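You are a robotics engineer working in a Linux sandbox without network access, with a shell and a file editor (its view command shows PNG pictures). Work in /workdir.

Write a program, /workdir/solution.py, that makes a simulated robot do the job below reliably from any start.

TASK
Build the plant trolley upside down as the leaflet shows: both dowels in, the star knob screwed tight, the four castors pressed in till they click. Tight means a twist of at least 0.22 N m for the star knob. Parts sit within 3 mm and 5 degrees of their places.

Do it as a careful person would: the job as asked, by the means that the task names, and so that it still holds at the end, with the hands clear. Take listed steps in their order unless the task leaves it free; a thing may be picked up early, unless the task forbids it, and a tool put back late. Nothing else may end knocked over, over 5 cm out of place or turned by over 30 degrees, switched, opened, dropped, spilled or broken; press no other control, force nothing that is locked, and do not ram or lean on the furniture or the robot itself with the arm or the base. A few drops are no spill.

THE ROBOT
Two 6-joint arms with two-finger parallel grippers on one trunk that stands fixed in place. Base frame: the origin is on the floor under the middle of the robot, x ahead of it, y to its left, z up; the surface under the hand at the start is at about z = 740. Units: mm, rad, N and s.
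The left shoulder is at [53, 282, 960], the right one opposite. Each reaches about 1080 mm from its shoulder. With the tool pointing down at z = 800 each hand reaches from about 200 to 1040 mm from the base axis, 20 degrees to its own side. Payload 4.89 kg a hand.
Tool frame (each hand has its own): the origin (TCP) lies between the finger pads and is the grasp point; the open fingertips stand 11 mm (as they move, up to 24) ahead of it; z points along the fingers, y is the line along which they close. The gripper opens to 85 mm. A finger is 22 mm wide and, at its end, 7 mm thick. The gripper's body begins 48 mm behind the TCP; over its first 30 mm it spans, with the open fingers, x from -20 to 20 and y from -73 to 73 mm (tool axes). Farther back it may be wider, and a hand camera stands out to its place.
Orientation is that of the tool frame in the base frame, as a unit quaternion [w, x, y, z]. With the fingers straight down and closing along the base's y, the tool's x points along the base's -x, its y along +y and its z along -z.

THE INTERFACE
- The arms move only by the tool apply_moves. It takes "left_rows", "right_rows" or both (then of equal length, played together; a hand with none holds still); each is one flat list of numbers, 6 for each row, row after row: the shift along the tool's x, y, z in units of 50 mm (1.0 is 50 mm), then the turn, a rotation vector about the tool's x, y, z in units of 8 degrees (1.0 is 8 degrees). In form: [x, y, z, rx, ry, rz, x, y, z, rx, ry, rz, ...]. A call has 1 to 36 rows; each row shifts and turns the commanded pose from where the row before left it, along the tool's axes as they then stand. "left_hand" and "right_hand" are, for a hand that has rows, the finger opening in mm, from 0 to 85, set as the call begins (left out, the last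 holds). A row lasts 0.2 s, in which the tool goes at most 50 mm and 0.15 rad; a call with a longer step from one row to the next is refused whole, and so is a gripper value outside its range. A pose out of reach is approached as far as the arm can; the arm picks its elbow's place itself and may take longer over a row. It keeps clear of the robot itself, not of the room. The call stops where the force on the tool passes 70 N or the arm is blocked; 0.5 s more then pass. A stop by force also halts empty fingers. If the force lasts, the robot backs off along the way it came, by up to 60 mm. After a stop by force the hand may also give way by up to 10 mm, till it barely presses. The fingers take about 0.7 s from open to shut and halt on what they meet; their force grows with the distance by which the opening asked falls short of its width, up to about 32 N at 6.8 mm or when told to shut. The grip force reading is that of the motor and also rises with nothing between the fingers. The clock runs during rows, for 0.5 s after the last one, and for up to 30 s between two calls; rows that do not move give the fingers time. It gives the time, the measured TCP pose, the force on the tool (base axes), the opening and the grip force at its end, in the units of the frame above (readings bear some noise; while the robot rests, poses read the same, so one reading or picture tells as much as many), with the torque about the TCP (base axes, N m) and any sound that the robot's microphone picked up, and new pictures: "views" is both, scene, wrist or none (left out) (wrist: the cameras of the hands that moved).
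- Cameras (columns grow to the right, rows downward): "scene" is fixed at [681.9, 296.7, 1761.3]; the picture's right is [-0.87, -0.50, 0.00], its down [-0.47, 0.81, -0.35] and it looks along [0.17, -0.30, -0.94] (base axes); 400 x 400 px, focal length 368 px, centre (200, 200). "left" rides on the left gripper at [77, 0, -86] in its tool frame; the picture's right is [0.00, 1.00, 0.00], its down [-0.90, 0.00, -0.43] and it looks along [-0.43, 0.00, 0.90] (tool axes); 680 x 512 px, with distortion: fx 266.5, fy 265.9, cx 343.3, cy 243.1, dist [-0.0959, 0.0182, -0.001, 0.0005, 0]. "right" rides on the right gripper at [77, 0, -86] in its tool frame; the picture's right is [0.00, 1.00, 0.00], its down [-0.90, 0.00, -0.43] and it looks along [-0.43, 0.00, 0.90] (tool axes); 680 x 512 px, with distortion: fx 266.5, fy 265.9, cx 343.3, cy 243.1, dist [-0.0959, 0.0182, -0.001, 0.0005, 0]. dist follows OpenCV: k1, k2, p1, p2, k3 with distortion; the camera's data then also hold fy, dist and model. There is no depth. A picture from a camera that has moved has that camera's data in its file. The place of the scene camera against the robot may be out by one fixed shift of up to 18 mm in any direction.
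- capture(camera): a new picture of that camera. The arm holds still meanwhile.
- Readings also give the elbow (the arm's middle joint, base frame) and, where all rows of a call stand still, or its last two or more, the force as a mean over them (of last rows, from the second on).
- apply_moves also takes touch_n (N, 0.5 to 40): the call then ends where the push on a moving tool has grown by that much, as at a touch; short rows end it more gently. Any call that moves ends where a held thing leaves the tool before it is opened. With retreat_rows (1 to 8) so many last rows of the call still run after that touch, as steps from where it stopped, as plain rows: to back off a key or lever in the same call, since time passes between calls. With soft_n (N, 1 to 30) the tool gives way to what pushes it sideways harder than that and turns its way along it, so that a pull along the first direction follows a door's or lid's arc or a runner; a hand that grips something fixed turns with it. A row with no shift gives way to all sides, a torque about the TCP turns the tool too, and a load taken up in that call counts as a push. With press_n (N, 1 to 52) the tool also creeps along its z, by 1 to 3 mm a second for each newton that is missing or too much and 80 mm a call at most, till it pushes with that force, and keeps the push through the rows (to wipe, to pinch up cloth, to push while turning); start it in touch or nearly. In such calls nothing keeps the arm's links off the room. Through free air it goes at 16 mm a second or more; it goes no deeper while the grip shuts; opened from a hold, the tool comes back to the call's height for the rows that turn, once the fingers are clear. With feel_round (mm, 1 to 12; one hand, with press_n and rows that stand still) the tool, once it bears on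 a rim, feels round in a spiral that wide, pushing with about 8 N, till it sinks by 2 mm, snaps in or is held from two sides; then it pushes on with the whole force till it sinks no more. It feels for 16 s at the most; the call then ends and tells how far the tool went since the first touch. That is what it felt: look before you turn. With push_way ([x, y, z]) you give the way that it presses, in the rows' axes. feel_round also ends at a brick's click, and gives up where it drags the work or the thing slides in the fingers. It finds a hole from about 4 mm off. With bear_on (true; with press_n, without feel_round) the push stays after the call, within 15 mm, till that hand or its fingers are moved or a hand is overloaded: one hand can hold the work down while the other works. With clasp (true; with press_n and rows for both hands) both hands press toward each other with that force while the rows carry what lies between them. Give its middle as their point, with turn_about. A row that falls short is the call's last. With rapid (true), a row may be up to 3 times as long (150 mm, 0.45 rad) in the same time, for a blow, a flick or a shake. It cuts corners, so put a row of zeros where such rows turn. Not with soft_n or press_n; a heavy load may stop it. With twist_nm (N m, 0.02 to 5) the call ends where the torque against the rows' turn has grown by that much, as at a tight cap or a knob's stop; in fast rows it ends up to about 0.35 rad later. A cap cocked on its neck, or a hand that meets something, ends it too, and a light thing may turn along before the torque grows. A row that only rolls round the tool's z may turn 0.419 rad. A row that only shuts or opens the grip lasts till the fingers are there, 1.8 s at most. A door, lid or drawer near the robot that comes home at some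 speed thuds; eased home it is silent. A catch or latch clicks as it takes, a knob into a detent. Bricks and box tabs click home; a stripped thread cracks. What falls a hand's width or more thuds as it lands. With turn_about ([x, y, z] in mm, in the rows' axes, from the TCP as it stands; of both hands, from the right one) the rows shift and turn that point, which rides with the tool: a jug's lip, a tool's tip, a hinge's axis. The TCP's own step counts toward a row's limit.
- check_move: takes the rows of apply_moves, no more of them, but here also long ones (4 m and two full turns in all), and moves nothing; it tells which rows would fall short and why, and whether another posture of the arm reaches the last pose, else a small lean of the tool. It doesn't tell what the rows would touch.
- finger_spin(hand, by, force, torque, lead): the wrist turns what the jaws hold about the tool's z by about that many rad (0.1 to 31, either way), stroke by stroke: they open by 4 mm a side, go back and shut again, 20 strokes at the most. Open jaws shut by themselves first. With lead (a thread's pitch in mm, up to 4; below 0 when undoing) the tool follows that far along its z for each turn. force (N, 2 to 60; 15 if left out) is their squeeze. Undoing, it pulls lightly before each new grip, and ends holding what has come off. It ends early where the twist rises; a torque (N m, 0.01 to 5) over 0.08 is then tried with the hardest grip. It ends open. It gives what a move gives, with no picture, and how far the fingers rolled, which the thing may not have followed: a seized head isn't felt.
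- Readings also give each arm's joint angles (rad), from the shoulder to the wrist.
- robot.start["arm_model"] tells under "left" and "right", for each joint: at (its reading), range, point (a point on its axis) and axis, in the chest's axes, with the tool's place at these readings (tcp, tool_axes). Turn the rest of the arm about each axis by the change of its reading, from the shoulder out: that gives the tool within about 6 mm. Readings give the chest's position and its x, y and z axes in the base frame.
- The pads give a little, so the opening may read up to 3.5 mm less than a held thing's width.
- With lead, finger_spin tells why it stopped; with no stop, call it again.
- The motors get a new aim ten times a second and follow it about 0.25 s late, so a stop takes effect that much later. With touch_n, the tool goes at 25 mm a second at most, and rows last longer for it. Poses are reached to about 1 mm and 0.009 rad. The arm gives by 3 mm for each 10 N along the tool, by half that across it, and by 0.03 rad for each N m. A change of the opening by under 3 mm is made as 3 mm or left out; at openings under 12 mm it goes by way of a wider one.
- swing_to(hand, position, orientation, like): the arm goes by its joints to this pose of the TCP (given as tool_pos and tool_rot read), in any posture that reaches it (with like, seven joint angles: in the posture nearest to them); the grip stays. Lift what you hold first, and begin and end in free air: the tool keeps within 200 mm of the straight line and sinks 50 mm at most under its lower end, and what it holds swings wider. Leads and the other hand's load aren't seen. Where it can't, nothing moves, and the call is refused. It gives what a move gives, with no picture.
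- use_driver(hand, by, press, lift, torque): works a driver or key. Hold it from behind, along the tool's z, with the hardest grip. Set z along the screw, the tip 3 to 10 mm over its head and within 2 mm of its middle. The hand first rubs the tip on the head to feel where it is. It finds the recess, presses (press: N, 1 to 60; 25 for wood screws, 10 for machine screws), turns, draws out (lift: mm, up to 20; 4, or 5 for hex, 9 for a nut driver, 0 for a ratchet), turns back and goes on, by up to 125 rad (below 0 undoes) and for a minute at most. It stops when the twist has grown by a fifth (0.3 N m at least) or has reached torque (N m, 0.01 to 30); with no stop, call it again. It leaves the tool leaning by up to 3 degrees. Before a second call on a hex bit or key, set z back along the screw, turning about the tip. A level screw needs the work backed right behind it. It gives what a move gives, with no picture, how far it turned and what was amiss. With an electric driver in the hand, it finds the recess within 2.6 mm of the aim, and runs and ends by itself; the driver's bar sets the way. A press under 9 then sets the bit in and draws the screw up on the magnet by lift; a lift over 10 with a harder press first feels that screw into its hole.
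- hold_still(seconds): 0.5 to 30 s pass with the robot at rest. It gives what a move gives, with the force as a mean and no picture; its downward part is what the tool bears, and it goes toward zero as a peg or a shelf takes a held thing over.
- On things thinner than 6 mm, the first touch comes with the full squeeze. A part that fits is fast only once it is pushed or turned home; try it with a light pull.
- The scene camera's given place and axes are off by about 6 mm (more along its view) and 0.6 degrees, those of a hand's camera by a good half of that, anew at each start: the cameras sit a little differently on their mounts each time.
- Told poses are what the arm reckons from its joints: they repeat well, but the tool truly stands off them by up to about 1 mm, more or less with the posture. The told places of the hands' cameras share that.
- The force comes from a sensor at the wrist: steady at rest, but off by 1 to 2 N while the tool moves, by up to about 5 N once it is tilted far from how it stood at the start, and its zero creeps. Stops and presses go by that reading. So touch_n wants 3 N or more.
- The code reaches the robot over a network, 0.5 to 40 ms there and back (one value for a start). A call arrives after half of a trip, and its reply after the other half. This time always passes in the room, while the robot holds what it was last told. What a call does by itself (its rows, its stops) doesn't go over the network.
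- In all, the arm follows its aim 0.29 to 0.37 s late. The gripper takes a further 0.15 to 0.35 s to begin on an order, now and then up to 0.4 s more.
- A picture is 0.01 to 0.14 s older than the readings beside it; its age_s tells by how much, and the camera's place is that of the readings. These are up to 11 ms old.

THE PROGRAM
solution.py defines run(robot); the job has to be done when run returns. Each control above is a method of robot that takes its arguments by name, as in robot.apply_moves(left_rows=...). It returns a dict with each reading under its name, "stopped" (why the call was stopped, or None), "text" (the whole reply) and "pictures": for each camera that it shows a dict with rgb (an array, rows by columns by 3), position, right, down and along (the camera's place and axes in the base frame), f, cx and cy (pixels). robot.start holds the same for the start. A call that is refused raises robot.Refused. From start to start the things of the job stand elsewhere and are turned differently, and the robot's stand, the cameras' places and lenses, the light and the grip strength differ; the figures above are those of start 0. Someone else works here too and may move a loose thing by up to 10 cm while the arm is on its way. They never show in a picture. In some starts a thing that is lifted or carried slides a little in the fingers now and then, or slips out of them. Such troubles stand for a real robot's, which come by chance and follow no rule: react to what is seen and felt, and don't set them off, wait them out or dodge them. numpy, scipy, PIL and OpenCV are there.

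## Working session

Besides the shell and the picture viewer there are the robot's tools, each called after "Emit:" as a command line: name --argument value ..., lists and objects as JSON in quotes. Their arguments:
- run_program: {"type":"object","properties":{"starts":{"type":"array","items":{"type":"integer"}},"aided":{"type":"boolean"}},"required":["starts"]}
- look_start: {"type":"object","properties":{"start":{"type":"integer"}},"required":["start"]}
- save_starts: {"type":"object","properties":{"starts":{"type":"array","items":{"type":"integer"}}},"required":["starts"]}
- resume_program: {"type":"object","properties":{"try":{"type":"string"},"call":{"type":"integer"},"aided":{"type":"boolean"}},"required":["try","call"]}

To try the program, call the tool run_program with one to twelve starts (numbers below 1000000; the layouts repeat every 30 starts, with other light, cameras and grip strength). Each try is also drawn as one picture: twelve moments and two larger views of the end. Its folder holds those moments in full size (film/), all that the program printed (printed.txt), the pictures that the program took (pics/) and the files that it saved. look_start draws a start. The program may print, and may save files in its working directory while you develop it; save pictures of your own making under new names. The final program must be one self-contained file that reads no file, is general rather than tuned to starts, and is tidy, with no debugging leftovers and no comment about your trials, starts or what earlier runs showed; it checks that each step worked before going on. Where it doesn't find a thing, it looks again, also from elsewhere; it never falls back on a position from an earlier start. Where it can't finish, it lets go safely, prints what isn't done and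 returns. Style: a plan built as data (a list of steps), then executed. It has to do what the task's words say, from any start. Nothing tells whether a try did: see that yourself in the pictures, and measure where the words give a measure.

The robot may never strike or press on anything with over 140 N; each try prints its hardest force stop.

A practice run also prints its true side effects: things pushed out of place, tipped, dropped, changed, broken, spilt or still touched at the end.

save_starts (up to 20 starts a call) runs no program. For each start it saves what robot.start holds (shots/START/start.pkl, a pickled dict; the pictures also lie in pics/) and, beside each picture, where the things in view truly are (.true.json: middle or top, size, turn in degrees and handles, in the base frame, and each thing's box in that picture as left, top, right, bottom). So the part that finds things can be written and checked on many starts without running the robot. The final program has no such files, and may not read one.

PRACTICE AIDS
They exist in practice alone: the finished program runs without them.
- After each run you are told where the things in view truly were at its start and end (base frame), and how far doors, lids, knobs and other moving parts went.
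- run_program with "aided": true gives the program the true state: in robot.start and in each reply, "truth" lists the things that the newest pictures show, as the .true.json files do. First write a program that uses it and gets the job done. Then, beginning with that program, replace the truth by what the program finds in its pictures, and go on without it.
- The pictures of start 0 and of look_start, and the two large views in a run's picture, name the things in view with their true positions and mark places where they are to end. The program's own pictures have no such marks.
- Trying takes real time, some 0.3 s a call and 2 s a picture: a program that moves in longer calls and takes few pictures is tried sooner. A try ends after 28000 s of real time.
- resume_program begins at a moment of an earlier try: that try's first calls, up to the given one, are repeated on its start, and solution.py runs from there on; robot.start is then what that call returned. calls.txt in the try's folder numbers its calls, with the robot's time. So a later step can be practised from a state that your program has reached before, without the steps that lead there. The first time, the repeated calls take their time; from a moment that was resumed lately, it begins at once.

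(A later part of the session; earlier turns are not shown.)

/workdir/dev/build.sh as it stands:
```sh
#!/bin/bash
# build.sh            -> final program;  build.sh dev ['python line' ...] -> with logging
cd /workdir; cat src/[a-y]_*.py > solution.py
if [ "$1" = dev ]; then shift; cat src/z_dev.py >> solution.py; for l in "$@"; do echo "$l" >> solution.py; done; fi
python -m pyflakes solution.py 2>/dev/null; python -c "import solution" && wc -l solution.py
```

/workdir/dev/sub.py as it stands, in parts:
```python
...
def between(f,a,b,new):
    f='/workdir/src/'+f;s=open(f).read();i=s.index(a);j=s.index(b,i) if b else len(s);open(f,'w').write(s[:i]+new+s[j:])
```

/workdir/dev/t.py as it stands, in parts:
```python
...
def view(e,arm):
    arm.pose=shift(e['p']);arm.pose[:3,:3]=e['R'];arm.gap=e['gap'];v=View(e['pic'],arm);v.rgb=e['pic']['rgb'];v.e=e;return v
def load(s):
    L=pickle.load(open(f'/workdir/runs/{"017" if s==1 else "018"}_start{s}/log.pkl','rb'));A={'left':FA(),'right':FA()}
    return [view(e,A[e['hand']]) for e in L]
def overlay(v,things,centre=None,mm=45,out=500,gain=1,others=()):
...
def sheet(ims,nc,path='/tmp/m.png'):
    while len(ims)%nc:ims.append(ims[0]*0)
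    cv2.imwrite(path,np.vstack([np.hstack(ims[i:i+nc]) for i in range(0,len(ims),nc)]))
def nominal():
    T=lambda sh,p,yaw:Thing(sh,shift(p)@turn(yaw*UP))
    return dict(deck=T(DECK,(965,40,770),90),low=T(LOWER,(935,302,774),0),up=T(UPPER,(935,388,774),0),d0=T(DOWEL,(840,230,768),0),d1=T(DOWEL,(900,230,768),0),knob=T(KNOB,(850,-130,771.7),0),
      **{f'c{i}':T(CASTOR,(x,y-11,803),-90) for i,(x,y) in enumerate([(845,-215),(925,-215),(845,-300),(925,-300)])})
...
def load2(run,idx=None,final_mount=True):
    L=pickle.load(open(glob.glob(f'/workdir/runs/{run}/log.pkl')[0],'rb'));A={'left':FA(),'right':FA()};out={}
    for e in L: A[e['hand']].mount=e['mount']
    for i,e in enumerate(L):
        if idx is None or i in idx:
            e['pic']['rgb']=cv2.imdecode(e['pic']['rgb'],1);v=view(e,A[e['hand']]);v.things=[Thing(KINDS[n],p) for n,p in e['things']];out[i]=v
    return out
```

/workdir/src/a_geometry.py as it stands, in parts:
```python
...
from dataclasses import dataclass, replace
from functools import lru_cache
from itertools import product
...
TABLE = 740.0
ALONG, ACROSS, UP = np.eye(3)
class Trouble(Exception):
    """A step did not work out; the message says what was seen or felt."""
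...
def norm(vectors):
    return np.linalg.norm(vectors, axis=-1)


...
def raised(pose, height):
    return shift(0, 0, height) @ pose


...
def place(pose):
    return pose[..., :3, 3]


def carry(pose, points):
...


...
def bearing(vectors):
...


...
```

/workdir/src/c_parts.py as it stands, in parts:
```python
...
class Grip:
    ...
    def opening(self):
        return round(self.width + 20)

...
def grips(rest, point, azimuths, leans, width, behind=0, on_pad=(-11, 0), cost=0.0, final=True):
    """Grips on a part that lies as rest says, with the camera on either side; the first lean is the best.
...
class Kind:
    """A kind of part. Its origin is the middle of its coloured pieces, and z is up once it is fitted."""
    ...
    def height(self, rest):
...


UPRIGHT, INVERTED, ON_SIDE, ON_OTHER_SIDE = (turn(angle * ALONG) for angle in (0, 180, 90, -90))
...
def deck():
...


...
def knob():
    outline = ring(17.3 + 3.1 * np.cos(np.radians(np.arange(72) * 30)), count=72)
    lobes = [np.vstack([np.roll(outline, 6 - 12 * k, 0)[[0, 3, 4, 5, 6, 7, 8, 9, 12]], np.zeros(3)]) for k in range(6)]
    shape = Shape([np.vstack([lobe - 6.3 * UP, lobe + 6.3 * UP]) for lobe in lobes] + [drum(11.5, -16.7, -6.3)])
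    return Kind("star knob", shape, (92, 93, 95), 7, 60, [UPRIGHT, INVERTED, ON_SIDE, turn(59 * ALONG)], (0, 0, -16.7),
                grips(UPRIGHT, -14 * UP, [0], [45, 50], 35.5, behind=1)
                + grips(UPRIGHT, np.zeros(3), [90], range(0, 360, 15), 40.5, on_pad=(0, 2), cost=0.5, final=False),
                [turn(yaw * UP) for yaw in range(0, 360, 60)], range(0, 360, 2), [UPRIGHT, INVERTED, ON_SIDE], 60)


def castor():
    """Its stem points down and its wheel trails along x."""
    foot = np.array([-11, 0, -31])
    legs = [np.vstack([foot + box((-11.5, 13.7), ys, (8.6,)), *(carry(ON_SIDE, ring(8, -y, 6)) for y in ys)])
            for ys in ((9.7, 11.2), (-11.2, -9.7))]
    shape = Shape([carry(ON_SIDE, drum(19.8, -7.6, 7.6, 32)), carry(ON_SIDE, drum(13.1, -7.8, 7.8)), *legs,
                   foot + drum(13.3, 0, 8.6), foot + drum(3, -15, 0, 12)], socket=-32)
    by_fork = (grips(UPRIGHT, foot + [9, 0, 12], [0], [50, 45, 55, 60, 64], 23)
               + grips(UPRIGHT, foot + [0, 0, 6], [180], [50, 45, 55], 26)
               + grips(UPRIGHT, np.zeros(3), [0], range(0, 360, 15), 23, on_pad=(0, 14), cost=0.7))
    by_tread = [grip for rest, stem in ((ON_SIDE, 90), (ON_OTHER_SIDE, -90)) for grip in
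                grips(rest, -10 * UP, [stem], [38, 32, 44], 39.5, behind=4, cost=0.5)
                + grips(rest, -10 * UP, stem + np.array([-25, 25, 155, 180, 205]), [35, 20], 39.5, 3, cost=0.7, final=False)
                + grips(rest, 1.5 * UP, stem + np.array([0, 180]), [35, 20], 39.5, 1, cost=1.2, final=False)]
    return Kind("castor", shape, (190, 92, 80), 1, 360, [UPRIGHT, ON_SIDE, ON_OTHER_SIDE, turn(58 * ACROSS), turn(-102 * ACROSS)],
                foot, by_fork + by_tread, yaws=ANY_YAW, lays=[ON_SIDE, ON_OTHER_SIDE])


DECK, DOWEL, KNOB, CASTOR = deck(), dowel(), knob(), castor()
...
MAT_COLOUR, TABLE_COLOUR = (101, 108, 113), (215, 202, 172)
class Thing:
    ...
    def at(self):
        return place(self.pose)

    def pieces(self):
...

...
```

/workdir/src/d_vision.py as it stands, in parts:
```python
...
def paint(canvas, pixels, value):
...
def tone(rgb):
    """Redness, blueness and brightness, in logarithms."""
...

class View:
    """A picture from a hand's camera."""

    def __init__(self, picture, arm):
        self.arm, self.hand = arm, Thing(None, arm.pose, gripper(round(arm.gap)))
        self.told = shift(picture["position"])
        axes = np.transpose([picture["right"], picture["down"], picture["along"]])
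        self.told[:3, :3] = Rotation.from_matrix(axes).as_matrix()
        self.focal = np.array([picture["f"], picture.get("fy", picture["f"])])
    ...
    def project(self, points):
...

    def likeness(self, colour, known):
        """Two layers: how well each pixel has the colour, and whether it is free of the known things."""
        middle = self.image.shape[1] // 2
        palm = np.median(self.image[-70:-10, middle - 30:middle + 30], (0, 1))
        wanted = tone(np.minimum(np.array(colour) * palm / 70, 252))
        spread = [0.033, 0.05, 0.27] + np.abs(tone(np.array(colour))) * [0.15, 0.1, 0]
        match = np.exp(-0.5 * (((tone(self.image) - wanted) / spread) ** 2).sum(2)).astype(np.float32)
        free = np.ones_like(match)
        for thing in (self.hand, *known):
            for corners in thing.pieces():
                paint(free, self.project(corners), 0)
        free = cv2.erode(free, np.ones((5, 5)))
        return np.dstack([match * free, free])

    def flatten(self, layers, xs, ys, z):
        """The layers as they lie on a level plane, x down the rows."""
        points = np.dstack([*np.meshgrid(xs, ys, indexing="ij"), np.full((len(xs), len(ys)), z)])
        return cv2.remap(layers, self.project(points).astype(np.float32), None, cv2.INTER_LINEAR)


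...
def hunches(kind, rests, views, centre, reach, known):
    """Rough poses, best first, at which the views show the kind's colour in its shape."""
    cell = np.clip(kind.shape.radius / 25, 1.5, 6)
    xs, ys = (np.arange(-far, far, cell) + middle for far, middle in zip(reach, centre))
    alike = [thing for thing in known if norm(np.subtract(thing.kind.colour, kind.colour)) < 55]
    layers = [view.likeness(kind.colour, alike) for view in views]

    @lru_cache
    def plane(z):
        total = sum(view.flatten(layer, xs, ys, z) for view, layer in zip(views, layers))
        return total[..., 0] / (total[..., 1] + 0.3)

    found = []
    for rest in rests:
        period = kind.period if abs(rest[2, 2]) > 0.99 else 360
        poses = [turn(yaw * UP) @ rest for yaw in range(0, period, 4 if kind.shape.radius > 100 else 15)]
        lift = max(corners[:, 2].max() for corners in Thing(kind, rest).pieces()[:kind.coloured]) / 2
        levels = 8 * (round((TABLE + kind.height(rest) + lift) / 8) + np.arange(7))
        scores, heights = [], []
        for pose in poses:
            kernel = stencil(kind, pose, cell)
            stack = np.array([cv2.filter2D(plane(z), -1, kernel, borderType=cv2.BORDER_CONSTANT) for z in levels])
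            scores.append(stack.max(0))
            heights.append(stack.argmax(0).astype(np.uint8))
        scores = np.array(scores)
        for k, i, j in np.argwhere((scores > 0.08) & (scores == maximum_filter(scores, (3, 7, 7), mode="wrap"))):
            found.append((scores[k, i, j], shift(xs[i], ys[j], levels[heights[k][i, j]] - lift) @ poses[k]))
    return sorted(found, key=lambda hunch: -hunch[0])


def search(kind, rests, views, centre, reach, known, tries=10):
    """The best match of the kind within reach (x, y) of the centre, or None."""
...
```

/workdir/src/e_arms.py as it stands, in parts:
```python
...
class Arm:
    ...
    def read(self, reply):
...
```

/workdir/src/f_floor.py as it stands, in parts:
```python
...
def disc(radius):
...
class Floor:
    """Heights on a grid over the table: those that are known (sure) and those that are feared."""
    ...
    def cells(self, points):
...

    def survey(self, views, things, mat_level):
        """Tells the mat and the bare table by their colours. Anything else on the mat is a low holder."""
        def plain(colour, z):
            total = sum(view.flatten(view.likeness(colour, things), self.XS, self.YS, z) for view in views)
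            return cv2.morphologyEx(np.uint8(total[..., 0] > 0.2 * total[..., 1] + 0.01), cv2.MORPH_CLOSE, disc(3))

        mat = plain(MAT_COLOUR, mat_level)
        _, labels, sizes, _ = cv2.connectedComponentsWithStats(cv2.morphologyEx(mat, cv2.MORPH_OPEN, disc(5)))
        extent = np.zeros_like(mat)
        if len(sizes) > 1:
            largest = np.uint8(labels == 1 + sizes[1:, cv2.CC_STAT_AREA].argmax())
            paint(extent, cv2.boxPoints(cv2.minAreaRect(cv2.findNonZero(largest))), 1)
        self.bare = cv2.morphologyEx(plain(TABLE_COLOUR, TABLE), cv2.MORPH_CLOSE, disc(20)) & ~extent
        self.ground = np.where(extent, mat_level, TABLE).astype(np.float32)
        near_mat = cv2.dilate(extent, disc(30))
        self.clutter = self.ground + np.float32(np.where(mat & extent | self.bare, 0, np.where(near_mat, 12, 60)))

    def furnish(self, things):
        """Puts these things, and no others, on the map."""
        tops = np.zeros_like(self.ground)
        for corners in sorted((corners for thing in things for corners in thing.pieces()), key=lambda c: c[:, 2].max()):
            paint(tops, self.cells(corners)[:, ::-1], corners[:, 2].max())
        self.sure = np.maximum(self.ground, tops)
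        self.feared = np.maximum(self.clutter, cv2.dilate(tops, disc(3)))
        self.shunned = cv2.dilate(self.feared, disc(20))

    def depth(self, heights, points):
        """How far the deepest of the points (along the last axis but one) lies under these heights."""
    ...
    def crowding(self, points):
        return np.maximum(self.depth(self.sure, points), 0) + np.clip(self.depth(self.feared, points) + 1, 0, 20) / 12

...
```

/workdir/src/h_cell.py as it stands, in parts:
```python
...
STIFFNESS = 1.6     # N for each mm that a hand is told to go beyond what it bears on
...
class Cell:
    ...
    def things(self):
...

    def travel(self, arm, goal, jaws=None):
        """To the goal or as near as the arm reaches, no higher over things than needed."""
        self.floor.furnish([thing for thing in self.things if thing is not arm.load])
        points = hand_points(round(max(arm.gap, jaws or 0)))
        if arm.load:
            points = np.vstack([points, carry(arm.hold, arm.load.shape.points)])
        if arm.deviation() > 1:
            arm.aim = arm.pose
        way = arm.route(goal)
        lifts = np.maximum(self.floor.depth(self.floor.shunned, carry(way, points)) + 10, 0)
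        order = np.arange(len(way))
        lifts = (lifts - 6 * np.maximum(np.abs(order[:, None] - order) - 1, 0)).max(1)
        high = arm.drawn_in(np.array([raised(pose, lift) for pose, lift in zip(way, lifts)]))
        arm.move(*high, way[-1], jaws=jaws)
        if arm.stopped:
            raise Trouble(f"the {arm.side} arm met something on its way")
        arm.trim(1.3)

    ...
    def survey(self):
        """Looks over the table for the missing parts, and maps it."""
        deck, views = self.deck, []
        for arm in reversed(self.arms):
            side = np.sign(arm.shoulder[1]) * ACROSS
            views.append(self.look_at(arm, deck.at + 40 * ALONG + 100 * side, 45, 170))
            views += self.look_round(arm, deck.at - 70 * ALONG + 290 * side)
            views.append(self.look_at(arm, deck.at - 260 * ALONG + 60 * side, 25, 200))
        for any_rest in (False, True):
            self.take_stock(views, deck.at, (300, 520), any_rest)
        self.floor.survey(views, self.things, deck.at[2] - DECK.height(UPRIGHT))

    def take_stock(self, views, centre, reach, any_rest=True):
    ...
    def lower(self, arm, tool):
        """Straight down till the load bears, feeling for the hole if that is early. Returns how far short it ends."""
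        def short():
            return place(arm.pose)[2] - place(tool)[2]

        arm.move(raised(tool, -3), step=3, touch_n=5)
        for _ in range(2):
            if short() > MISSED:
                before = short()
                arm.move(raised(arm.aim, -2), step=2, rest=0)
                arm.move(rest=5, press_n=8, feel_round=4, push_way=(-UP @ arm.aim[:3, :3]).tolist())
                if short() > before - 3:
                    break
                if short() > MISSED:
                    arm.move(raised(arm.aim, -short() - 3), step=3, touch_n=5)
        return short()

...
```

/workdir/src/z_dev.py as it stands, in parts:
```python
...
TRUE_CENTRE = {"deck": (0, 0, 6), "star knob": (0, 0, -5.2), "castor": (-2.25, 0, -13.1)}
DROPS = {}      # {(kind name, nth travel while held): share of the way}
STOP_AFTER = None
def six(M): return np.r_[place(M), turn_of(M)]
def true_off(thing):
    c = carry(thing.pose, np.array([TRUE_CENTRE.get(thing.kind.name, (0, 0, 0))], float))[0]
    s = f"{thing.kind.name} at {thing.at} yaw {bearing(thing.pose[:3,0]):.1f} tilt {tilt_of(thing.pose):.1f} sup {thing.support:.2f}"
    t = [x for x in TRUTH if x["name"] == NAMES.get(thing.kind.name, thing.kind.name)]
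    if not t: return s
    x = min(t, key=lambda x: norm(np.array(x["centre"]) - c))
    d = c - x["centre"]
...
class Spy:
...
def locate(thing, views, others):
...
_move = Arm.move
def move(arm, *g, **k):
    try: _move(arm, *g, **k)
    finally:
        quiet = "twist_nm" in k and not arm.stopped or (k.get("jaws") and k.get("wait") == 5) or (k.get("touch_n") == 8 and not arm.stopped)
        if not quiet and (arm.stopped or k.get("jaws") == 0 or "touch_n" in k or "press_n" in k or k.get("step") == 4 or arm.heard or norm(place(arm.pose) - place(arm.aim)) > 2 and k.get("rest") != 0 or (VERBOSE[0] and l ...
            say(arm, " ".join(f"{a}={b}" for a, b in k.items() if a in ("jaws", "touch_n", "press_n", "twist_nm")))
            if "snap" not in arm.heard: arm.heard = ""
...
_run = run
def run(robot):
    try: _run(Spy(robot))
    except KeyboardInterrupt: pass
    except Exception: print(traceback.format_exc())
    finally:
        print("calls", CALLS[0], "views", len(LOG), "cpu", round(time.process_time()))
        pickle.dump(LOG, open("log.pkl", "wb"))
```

View /tmp/m.png

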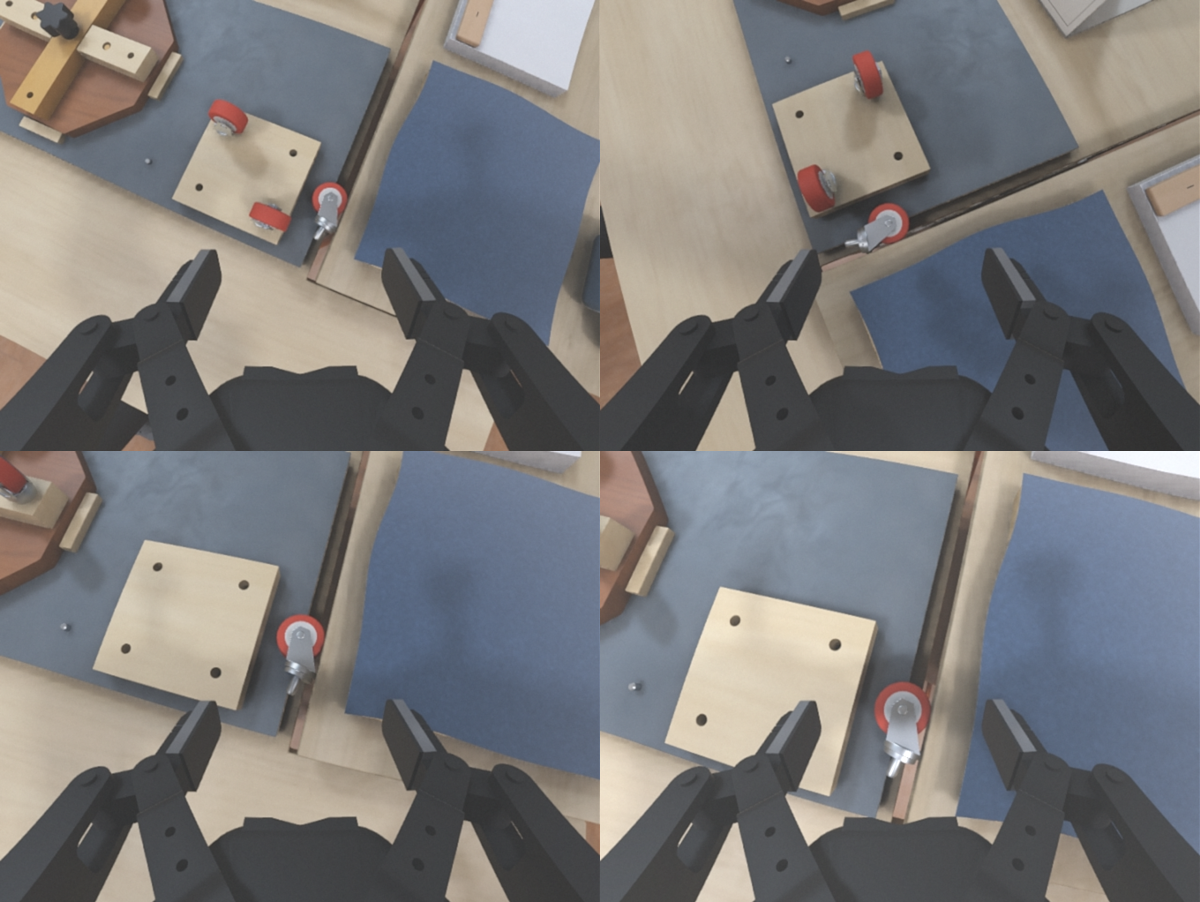

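```bash
cd /workdir; cat > /tmp/a.py <<'EOF'
exec(open('/workdir/dev/t.py').read())
V=load2('025_start12',range(0,14))
views=[V[i] for i in range(5,13)];things=V[13].things
F=Floor();F.survey(views,things,755)
i0,i1,j0,j1=[int(v) for v in ((480-200)/2.5,(1300-200)/2.5,(-700+900)/2.5,(700+900)/2.5)]
tot=0;w=0
for v in views:
    l=v.likeness(MAT_COLOUR,[]);free=v.flatten(l[...,1],F.XS,F.YS,750)
    P=np.dstack([*np.meshgrid(F.XS,F.YS,indexing='ij'),np.full(free.shape,750.)]);d=norm(P-place(v.camera));k=free*((place(v.camera)[2]-750)/d)**8
    tot=tot+v.flatten(v.image,F.XS,F.YS,750)*k[...,None];w=w+k
im=(tot/(w[...,None]+1e-9)).astype(np.uint8)[i0:i1,j0:j1][::-1,::-1,::-1]
h=cv2.applyColorMap(np.uint8((F.clutter-740)*3.3),cv2.COLORMAP_JET)[i0:i1,j0:j1][::-1,::-1]
cv2.imwrite('/tmp/m.png',cv2.resize(np.vstack([im,h]),None,fx=1.8,fy=1.8))
EOF
rm -f /tmp/m.png; python /tmp/a.py; python - <<'EOF'
import json,glob
for f in glob.glob('/workdir/shots/0/pics/*scene*.true.json')+glob.glob('/workdir/shots/0/*scene*.true.json'):
    t=json.load(open(f)); t=t['things'] if isinstance(t,dict) else t
    for x in t: print({k:v for k,v in x.items() if k in('name','centre','size','yaw','middle','top')})
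EOF
```

```text
{'name': 'lower batten', 'centre': [935.0, 302.0, 774.0], 'size': [240.0, 40.0, 18.0], 'yaw': 0.0}
{'name': 'upper batten', 'centre': [935.0, 388.0, 774.0], 'size': [240.0, 40.0, 18.0], 'yaw': 0.0}
{'name': 'locating dowel', 'centre': [840.0, 230.0, 768.0], 'size': [10.0, 10.0, 26.0], 'yaw': -90.0}
{'name': 'locating dowel', 'centre': [900.0, 230.0, 768.0], 'size': [10.0, 10.0, 26.0], 'yaw': -90.0}
{'name': 'star knob', 'centre': [850.0, -130.0, 766.0], 'size': [41.0, 36.0, 23.0], 'yaw': 0.0}
{'name': 'stem castor', 'centre': [845.0, -224.0, 790.0], 'size': [45.0, 28.0, 66.0], 'yaw': -90.0}
{'name': 'stem castor', 'centre': [845.0, -309.0, 790.0], 'size': [45.0, 28.0, 66.0], 'yaw': -90.0}
{'name': 'stem castor', 'centre': [925.0, -224.0, 790.0], 'size': [45.0, 28.0, 66.0], 'yaw': -90.0}
{'name': 'stem castor', 'centre': [925.0, -309.0, 790.0], 'size': [45.0, 28.0, 66.0], 'yaw': -90.0}
{'name': 'seat cover', 'centre': [962.0, -519.0, 798.0]}
{'name': 'stool seat board', 'centre': [960.0, -520.0, 789.0], 'size': [240.0, 220.0, 18.0], 'yaw': 0.0}
{'name': 'trolley deck', 'centre': [965.0, 40.0, 776.0], 'size': [250.0, 250.0, 42.0], 'yaw': -90.0}
```

View /tmp/m.png

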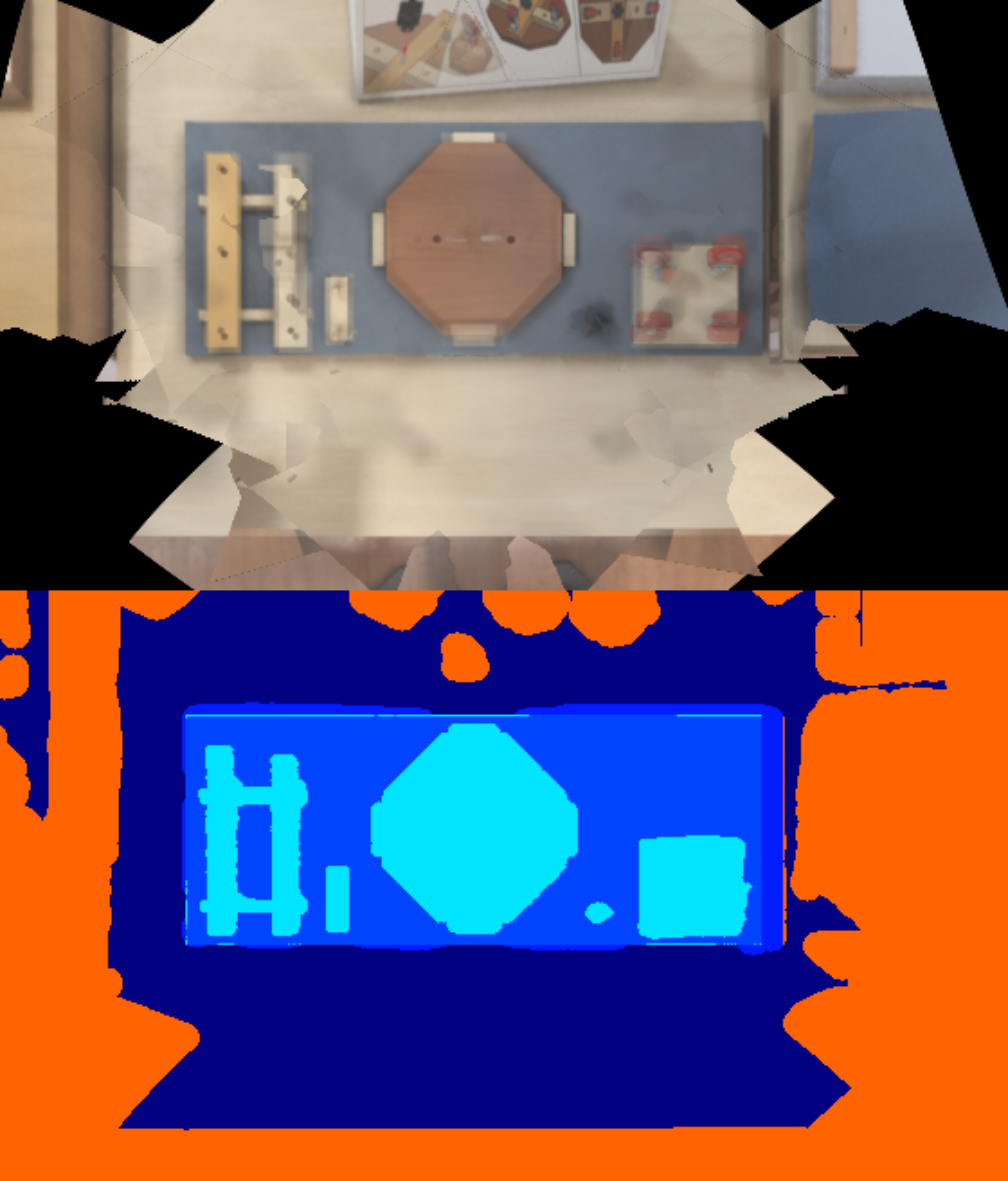

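```bash
cd /workdir; grep -h 'hold d' runs/025_*/printed.txt runs/024_start10/printed.txt | grep -E 'tilt ([3-9]|[0-9][0-9])( <<<<)?$' | cut -c1-190; cat > /tmp/a.py <<'EOF'
exec(open('/workdir/dev/t.py').read())
V=load2('025_start16',range(0,14))
views=[V[i] for i in range(5,13)];things=V[13].things
H=hunches(KNOB,KNOB.rests[:1],views,np.array([965,40,770]),(300,520),things)
for s,p in H[:14]: print(round(s,2),place(p))
k=nominal()['knob']
for v in views[:4]:
    u=v.project(k.at+6*UP).astype(int)
    if (u>0).all() and u[0]<680 and u[1]<512: print(u,v.image[u[1]-3:u[1]+4,u[0]-3:u[0]+4].mean((0,1)),np.median(v.image[-70:-10,310:370],(0,1)), v.likeness(KNOB.colour,[])[u[1]-3:u[1]+4,u[0]-3:u[0]+4,0].mean())
locate(k,views[:4],things);print(k.at,k.support)
sheet([overlay(v,[],None,out=500) for v in views[:2]]+[cv2.cvtColor(cv2.resize(np.uint8(v.likeness(KNOB.colour,[])[...,0]*255),(500,376)),cv2.COLOR_GRAY2BGR) for v in views[:2]],2)
EOF
rm -f /tmp/m.png; python /tmp/a.py
```

```text
  v51 hold d[-1.  -0.4  3.1 -0.   2.2 -0. ] castor at [930.2 101.8 856.1] yaw -136.8 tilt 2.1 sup 0.70 | err [-0.8  0.6  1.1] true yaw -137.0 tilt 3
  v55 hold d[-1.5 -0.2  3.8 -0.   3.6 -0.1] castor at [929.1 102.8 854.7] yaw -137.2 tilt 3.8 sup 0.62 | err [-0.5 -0.1  0.8] true yaw -137.0 tilt 3
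  v29 hold d[-0.9 -0.   0.  -0.   6.4  0.2] lower batten at [964.9  83.  836.2] yaw -90.3 tilt 6.7 sup 0.77 | err [-0.1  2.  -0.8] true yaw -90.0 tilt 6
0.36 [ 822.5  -345.    756.85]
0.32 [ 926.   -346.5   756.85]
0.32 [ 915.5  -342.    764.85]
0.31 [ 899.   -339.    804.85]
0.3 [836.   352.5  756.85]
0.28 [983.   352.5  756.85]
0.28 [879.5  343.5  772.85]
0.27 [ 840.5  -346.5   756.85]
0.27 [884.   351.   764.85]
0.24 [ 962.   -342.    772.85]
0.24 [821.   -15.   756.85]
0.23 [ 872.   -339.    804.85]
0.21 [ 863.   -171.    756.85]
0.21 [ 858.5  -169.5   756.85]
[235 331] [70.53 67.99 65.74] [79.36 78.16 76.81] 0.0
[218 160] [92.06 90.73 89.15] [75.23 74.38 72.98] 0.77434355
[258  81] [84.69 81.56 80.92] [72.76 70.94 69.23] 0.66911244
[506 158] [85.08 83.83 81.87] [79.13 77.7  76.12] 0.61726856
[ 849.22 -129.75  770.73] 0.7650041983299537
```

View /tmp/m.png

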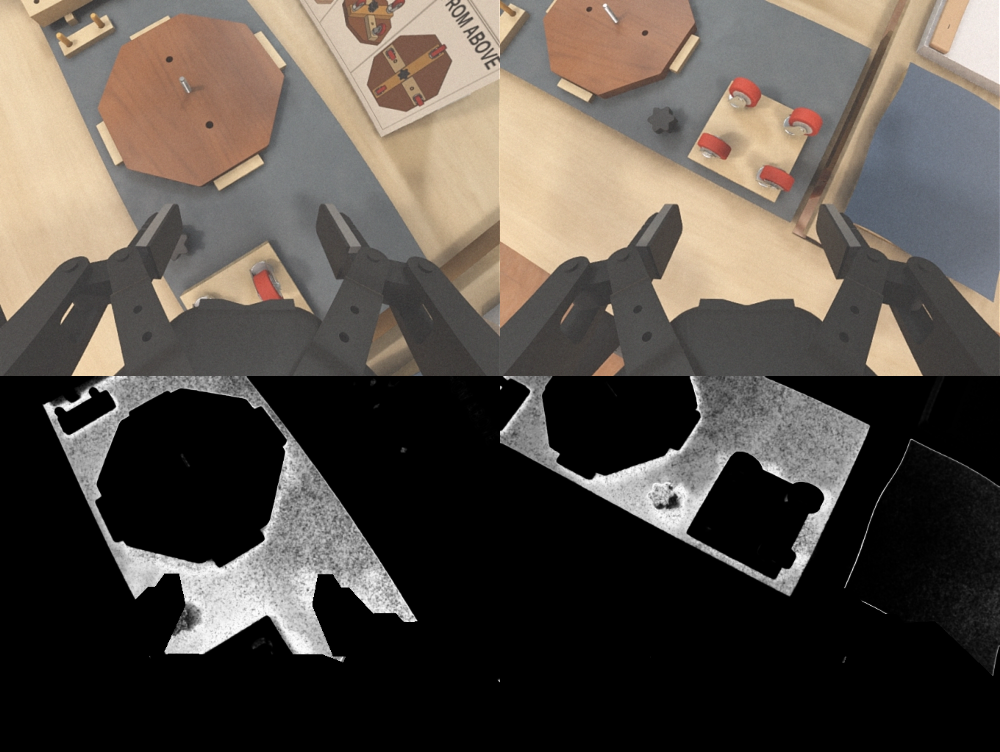

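```bash
cd /workdir; ls shots | tr '\n' ' '; cat > /tmp/a.py <<'EOF'
exec(open('/workdir/dev/t.py').read())
def px(v,p,r=3):
    u=v.project(np.array(p,float)).astype(int)
    if (u>5).all() and u[0]<675 and u[1]<280: return np.median(v.image[u[1]-r:u[1]+r+1,u[0]-r:u[0]+r+1],(0,1))
print('nominal',tone(np.array(KNOB.colour)/70),tone(np.array(MAT_COLOUR)/70),tone(np.array(TABLE_COLOUR)/70))
def rep(name,views):
    rows=[]
    for v in views:
        k=px(v,(850,-130,778),4)
        ms=[m for m in (px(v,p) for p in ((900,-130,755),(980,-150,755),(1050,-250,755),(835,-70,755))) if m is not None]
        if k is None or not ms: continue
        palm=np.median(v.image[-70:-10,310:370],(0,1));m=np.median(ms,0)
        rows.append(np.r_[tone(k)-tone(palm),tone(m)-tone(palm),tone(k)-tone(m),palm.mean()/100])
    r=np.array(rows);print(name,len(r),np.median(r,0).round(3).tolist(),'k-m bright range',r[:,8].min().round(2),r[:,8].max().round(2))
for s in range(2,10): rep(s,[v for v in load(s)])
for s in range(10,17): rep(s,list(load2(f'02{4 if s==10 else 5}_start{s}',range(3,9)).values()))
EOF
python /tmp/a.py
```

```text
0 1 10 11 12 13 14 15 16 17 18 19 2 20 21 22 23 24 25 26 27 28 29 3 4 5 6 7 8 9 nominal [-0.01  0.02  0.29] [-0.07  0.05  0.43] [ 0.06 -0.16  1.03]
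2 21 [-0.0560000017285347, 0.032999999821186066, 0.460999995470047, -0.06599999964237213, 0.04100000113248825, 0.5130000114440918, 0.007000000216066837, -0.014999999664723873, -0.008999999612569809, 0.8019999861717224] k-m bright range -0.33 0.08
3 22 [-0.052000001072883606, 0.03099999949336052, 0.3840000033378601, -0.07000000029802322, 0.04800000041723251, 0.5220000147819519, 0.012000000104308128, -0.012000000104308128, -0.02199999988079071, 0.753000020980835] k-m bright range -0.36 0.1
4 20 [-0.05400000140070915, 0.03400000184774399, 0.4309999942779541, -0.06499999761581421, 0.03500000014901161, 0.47099998593330383, 0.00800000037997961, -0.006000000052154064, -0.027000000700354576, 0.75] k-m bright range -0.36 0.08
5 20 [-0.03700000047683716, 0.008999999612569809, 0.5009999871253967, -0.052000001072883606, 0.014000000432133675, 0.5189999938011169, 0.013000000268220901, -0.008999999612569809, -0.03799999877810478, 0.6899999976158142] k-m bright range -0.29 0.13
6 10 [-0.0020000000949949026, -0.00800000037997961, 0.35899999737739563, -0.06199999898672104, 0.026000000536441803, 0.5799999833106995, 0.057999998331069946, -0.032999999821186066, -0.21799999475479126, 0.6779999732971191] k-m bright range -0.33 0.12
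7 20 [-0.05999999865889549, 0.03200000151991844, 0.4569999873638153, -0.07100000232458115, 0.0430000014603138, 0.48100000619888306, 0.009999999776482582, -0.010999999940395355, -0.014999999664723873, 0.8090000152587891] k-m bright range -0.32 0.09
8 9 [-0.01600000075995922, 0.028999999165534973, 0.40799999237060547, -0.07800000160932541, 0.06499999761581421, 0.6589999794960022, 0.06400000303983688, -0.035999998450279236, -0.20600000023841858, 0.6269999742507935] k-m bright range -0.33 -0.16
9 6 [-0.01899999938905239, 0.010999999940395355, 0.5239999890327454, -0.08699999749660492, 0.054999999701976776, 0.6899999976158142, 0.06800000369548798, -0.04500000178813934, -0.19599999487400055, 0.6489999890327454] k-m bright range -0.31 -0.09
10 3 [-0.0020000000949949026, 0.010999999940395355, 0.11699999868869781, -0.06300000101327896, 0.04899999871850014, 0.492000013589859, 0.06300000101327896, -0.03700000047683716, -0.3540000021457672, 0.6949999928474426] k-m bright range -0.42 -0.33
11 3 [-0.0020000000949949026, 0.0010000000474974513, 0.15800000727176666, -0.05700000002980232, 0.02800000086426735, 0.527999997138977, 0.052000001072883606, -0.026000000536441803, -0.36500000953674316, 0.7910000085830688] k-m bright range -0.43 -0.35
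12 3 [-0.006000000052154064, 0.023000000044703484, 0.13199999928474426, -0.06400000303983688, 0.06599999964237213, 0.4950000047683716, 0.06300000101327896, -0.04600000008940697, -0.3630000054836273, 0.6610000133514404] k-m bright range -0.42 -0.36
13 3 [-0.0010000000474974513, 0.008999999612569809, 0.07000000029802322, -0.05700000002980232, 0.054999999701976776, 0.45899999141693115, 0.057999998331069946, -0.04600000008940697, -0.3889999985694885, 0.8330000042915344] k-m bright range -0.41 -0.33
14 3 [-0.00800000037997961, 0.009999999776482582, 0.1340000033378601, -0.07599999755620956, 0.0430000014603138, 0.4860000014305115, 0.06300000101327896, -0.035999998450279236, -0.3529999852180481, 0.671999990940094] k-m bright range -0.44 -0.33
15 3 [-0.007000000216066837, 0.0010000000474974513, 0.14100000262260437, -0.06599999964237213, 0.035999998450279236, 0.4880000054836273, 0.05999999865889549, -0.035999998450279236, -0.3580000102519989, 0.7710000276565552] k-m bright range -0.42 -0.35
16 3 [0.006000000052154064, 0.004999999888241291, 0.1459999978542328, -0.032999999821186066, 0.027000000700354576, 0.4909999966621399, 0.03700000047683716, -0.017999999225139618, -0.3499999940395355, 0.7419999837875366] k-m bright range -0.4 -0.34
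```

```bash
cd /workdir; cat > /tmp/a.py <<'EOF'
from dev.sub import *
H='h_cell.py';V='d_vision.py';F='f_floor.py';C='c_parts.py';Z='z_dev.py'
between(V,'    def likeness(self, colour, known):','    def flatten(','''    @cached_property
    def tones(self):
        return tone(self.image)

    def match(self, colour):
        """How well each pixel has the colour. The gripper's palm tells the light."""
        middle = self.image.shape[1] // 2
        palm = np.median(self.image[-70:-10, middle - 30:middle + 30], (0, 1))
        spread = [0.033, 0.05, 0.27] + np.abs(tone(np.array(colour))) * [0.15, 0.1, 0]
        return bell(self.tones - tone(np.minimum(np.array(colour) * palm / 70, 252)), spread)

    @cached_property
    def off_mat(self):
        """How much each pixel differs from the mat as this picture shows it."""
        mat = self.match(MAT_COLOUR) > 0.6
        return 1 - bell(self.tones - np.median(self.tones[mat], 0), [0.04, 0.05, 0.18]) if mat.mean() > 0.01 else 1

    def layers(self, values, known):
        """Two layers: the values where the picture is free of the hand and the known things, and where it is."""
        free = np.ones_like(values)
        for thing in (self.hand, *known):
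            for corners in thing.pieces():
                paint(free, self.project(corners), 0)
        free = cv2.erode(free, np.ones((5, 5)))
        return np.dstack([values * free, free])

''')
sub(V,'class View:','''def bell(offsets, spread):
    return np.exp(-0.5 * ((offsets / spread) ** 2).sum(-1)).astype(np.float32)


class View:''')
sub(V,'[view.likeness(kind.colour, alike) for view in views]','[view.layers(view.match(kind.colour) * view.off_mat, alike) for view in views]')
sub(V,'np.arange(7))','np.arange(8))')
sub('a_geometry.py','import lru_cache','import cached_property, lru_cache')
sub(C,'(92, 93, 95)','(84, 84, 85)')
sub(C,'return round(self.width + 20)','return min(round(self.width + 20), 85)')
between(C,'    by_fork = (','    return Kind("castor"','''    by_fork = (grips(UPRIGHT, foot + [9, 0, 12], [0, 180], [50, 45, 55, 60, 64], 23)
               + grips(UPRIGHT, np.zeros(3), [0], range(0, 360, 15), 23, on_pad=(0, 14), cost=0.7))
    lying = []
    for rest, stem in ((ON_SIDE, 90), (ON_OTHER_SIDE, -90)):
        tip = carry(rest, foot[None] - 15 * UP)[0]
        lying += (grips(rest, -10 * UP, [stem], [38, 32, 44], 39.5, behind=4, cost=0.5)
                  + grips(rest, -10 * UP, stem + np.array([-25, 25, 155, 180, 205]), [35, 20], 39.5, 3, cost=0.7, final=False)
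                  + grips(rest, 1.5 * UP, stem + np.array([0, 180]), [35, 20], 39.5, 1, cost=1.2, final=False)
                  + grips(rest, 0.3 * tip - 10 * UP, bearing(tip) + np.array([-90, 90]), [20, 5, 35], 67.5, 7, cost=1, final=False))
''')
sub(C,'by_fork + by_tread','by_fork + lying')
sub(F,'view.flatten(view.likeness(colour, things), self.XS','view.flatten(view.layers(view.match(colour), things), self.XS')
between(F,'        self.bare = cv2.morphologyEx(plain(TABLE','    def furnish','''        table = cv2.morphologyEx(plain(TABLE_COLOUR, TABLE) & ~extent, cv2.MORPH_OPEN, disc(25))
        self.bare = cv2.morphologyEx(table | extent, cv2.MORPH_CLOSE, disc(20)) & ~extent
        holders = cv2.morphologyEx(extent & ~mat, cv2.MORPH_OPEN, disc(3))
        self.ground = np.where(extent, mat_level, TABLE).astype(np.float32)
        self.clutter = self.ground + np.float32(np.where(extent | self.bare, 17 * holders, 60))

''')
sub(F,'np.clip(self.depth(self.feared, points) + 1, 0, 20) / 12','np.clip(self.depth(self.feared, points) + 1, 0, 40) / 8')
# view poses keep clear of things
sub(H,'''    def travel(self, arm, goal, jaws=None):
        """To the goal or as near as the arm reaches, no higher over things than needed."""''','''    def travel(self, arm, goal, jaws=None):
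        """To the goal or as near as the arm reaches, no higher over things than needed.

        An empty hand stops above the goal if things may be in the way there.
        """''')
sub(H,'arm.move(*high, way[-1], jaws=jaws)','''clearance = 0 if arm.load else max(self.floor.depth(self.floor.feared, carry(way[-1], points)) + 6, 0)
        arm.move(*high, raised(way[-1], clearance), jaws=jaws)''')
sub(H,'''push_way=(-UP @ arm.aim[:3, :3]).tolist())
''','''push_way=(-UP @ arm.aim[:3, :3]).tolist())
                arm.aim = raised(arm.pose, -8 / STIFFNESS)
''')
# dev: log to a file, practice drops
sub(Z,'STOP_AFTER = None\n','''STOP_AFTER = None
import builtins, random
OUT = open("dev.txt", "w")
def print(*a):
    builtins.print(*a, file=OUT, flush=True)
    s = " ".join(map(str, a))
    if not s.startswith(("  ", "PLAN", "done")): builtins.print(s[:600])
''')
sub(Z,'DROPS = {}      # {(kind name, nth travel while held): share of the way}','DROPS = {}      # {kind name: number of practice drops}\nSEED = None')
sub(Z,'''def move(arm, *g, **k):
    try: _move''','''RNG = random.Random()
def move(arm, *g, **k):
    if arm.load and DROPS.get(arm.load.kind.name, 0) > 0 and not getattr(arm.load, "fell", 0) and "touch_n" not in k and (k.get("step") == 8 and k.get("rest") == 0 and RNG.random() < 0.35 or len(g) > 4):
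        DROPS[arm.load.kind.name] -= 1; arm.load.fell = 1
        n = RNG.randrange(2, len(g) - 1) if len(g) > 4 else 1
        _move(arm, *g[:n], **{**k, "rest": 0})
        thing = arm.load; arm.load = None
        _move(arm, *g[n:n + 2], jaws=min(85, arm.gap + 30), rest=3)
        thing.pose = arm.pose @ arm.hold; arm.dropped.append(thing)
        raise Trouble(f"PRACTICE DROP of the {thing.kind.name} near {thing.at}")
    try: _move''')
sub(Z,'''    try: _run(Spy(robot))''','''    seed = SEED or int(time.time() * 1000) % 100000; RNG.seed(seed); print("  seed", seed)
    try: _run(Spy(robot))''')
EOF
python /tmp/a.py && dev/build.sh dev; cat > /tmp/a.py <<'EOF'
exec(open('/workdir/dev/t.py').read())
ims=[]
for s in range(10,17):
    V=load2(f'02{4 if s==10 else 5}_start{s}',range(0,14))
    views=[V[i] for i in range(5,13)];things=[t for t in V[13].things if t.kind is not KNOB]
    t0=time.time();H=hunches(KNOB,KNOB.rests[:1],views,np.array([965,40,770]),(300,520),things)
    good=[i for i,(sc,p) in enumerate(H) if norm(place(p)[:2]-[850,-130])<8]
    print(s,good[:3],[round(H[i][0],2) for i in good[:1]],'best false',[(round(sc,2),place(p)) for i,(sc,p) in enumerate(H) if i not in good][:1],round(time.time()-t0,1))
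    F=Floor();F.survey(views,V[13].things,755)
    i0,i1,j0,j1=[int(v) for v in ((480-200)/2.5,(1300-200)/2.5,(-700+900)/2.5,(700+900)/2.5)]
    ims.append(cv2.resize(cv2.applyColorMap(np.uint8((F.clutter-740)*3.3),cv2.COLORMAP_JET)[i0:i1,j0:j1][::-1,::-1],None,fx=.7,fy=.7))
sheet(ims,3)
EOF
rm -f /tmp/m.png; python /tmp/a.py
```

```text
1430 solution.py
10 [0] [np.float32(0.48)] best false [(np.float32(0.36), array([1250.  ,  129.  ,  772.85]))] 3.4
11 [0] [np.float32(0.46)] best false [(np.float32(0.3), array([1250.  ,  202.5 ,  812.85]))] 2.7
12 [0] [np.float32(0.46)] best false [(np.float32(0.42), array([1248.5 ,  138.  ,  772.85]))] 2.8
13 [0] [np.float32(0.44)] best false [(np.float32(0.41), array([1244.  ,  193.5 ,  796.85]))] 2.6
14 [0] [np.float32(0.46)] best false [(np.float32(0.39), array([1245.5 ,  190.5 ,  772.85]))] 2.9
15 [0] [np.float32(0.43)] best false [(np.float32(0.34), array([1193.  ,  241.5 ,  804.85]))] 2.5
16 [2] [np.float32(0.31)] best false [(np.float32(0.35), array([1247.  ,  198.  ,  812.85]))] 2.8
```

View /tmp/m.png

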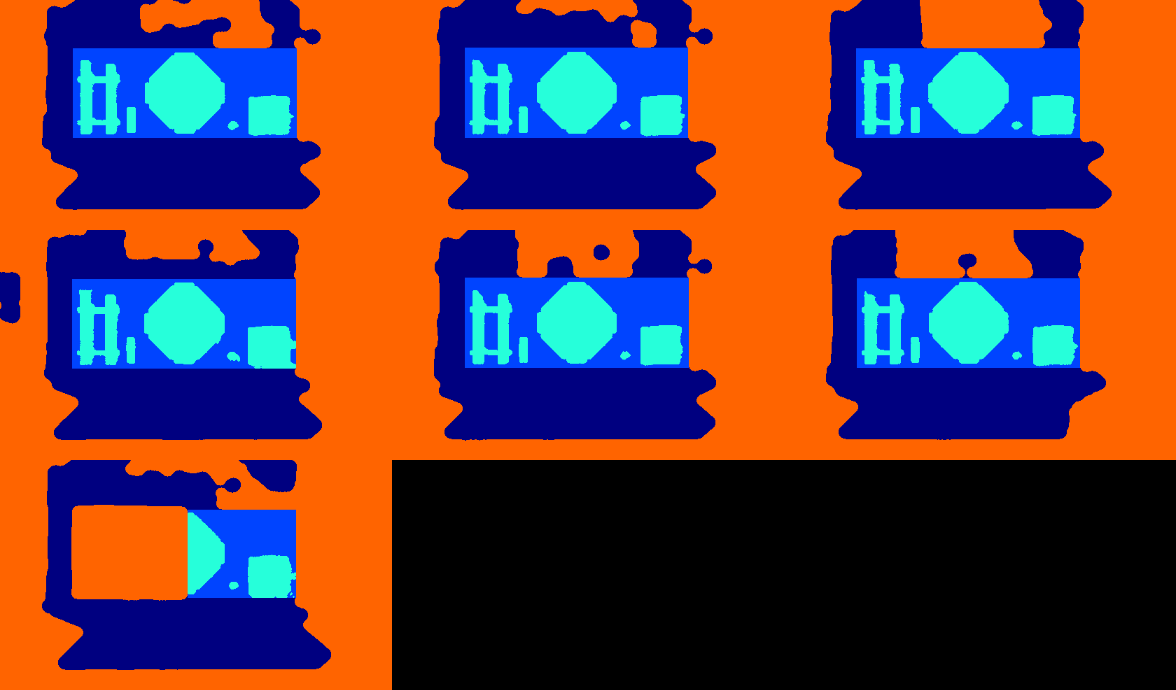

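```bash
cd /workdir; cat > /tmp/a.py <<'EOF'
from dev.sub import *
H='h_cell.py';F='f_floor.py'
between(F,'    def survey(self, views','        table = cv2','''    def survey(self, views, things, deck):
        """Tells the mat that the deck lies on and the bare table by their colours. Anything else on the mat is a low holder."""
        def plain(colour, z):
            total = sum(view.flatten(view.layers(view.match(colour), things), self.XS, self.YS, z) for view in views)
            return cv2.morphologyEx(np.uint8(total[..., 0] > 0.2 * total[..., 1] + 0.01), cv2.MORPH_CLOSE, disc(3))

        mat_level = deck.at[2] - DECK.height(UPRIGHT)
        mat = plain(MAT_COLOUR, mat_level)
        patches, under_deck, extent = cv2.morphologyEx(mat, cv2.MORPH_OPEN, disc(5)), np.zeros_like(mat), np.zeros_like(mat)
        paint(under_deck, self.cells(deck.pieces()[0])[:, ::-1], 1)
        labels = cv2.connectedComponents(patches | cv2.dilate(under_deck, disc(15)))[1]
        joined = (patches | under_deck) & np.uint8(labels == labels[under_deck > 0][0])
        paint(extent, cv2.boxPoints(cv2.minAreaRect(cv2.findNonZero(joined))), 1)
''')
sub(H,'self.floor.survey(views, self.things, deck.at[2] - DECK.height(UPRIGHT))','self.floor.survey(views, self.things, deck)')
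sub(H,'self.take_stock(views, deck.at, (300, 520), any_rest)','self.take_stock(views, deck.at - 120 * ALONG, (300, 560), any_rest)')
EOF
python /tmp/a.py && dev/build.sh dev 'DROPS.update({"dowel":2,"star knob":1,"castor":1})'; cat > /tmp/a.py <<'EOF'
exec(open('/workdir/dev/t.py').read())
for s in range(10,17):
    V=load2(f'02{4 if s==10 else 5}_start{s}',range(0,14))
    views=[V[i] for i in range(5,13)];things=[t for t in V[13].things if t.kind is not KNOB]
    k=search(KNOB,KNOB.rests[:1],views,np.array([845,40,770]),(300,560),things)
    F=Floor();F.survey(views,V[13].things,things[0]);i,j=np.nonzero(F.ground>745)
    print(s,k.at,round(k.support,2),F.XS[[i.min(),i.max()]],F.YS[[j.min(),j.max()]])
EOF
python /tmp/a.py
```

```text
1432 solution.py
10 [ 850.32 -130.94  770.05] 0.8 [ 807.5 1125. ] [-360.  440.]
11 [ 850.25 -130.2   772.04] 0.76 [ 807.5 1130. ] [-357.5  437.5]
12 [ 850.52 -129.71  771.04] 0.71 [ 807.5 1125. ] [-357.5  440. ]
13 [ 849.11 -128.52  770.75] 0.69 [ 805.  1122.5] [-357.5  440. ]
14 [ 850.41 -130.35  771.69] 0.77 [ 807.5 1127.5] [-357.5  437.5]
15 [ 850.31 -129.99  772.59] 0.78 [ 807.5 1125. ] [-357.5  437.5]
16 [ 849.22 -130.04  771.12] 0.74 [ 807.5 1122.5] [-357.5  437.5]
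```

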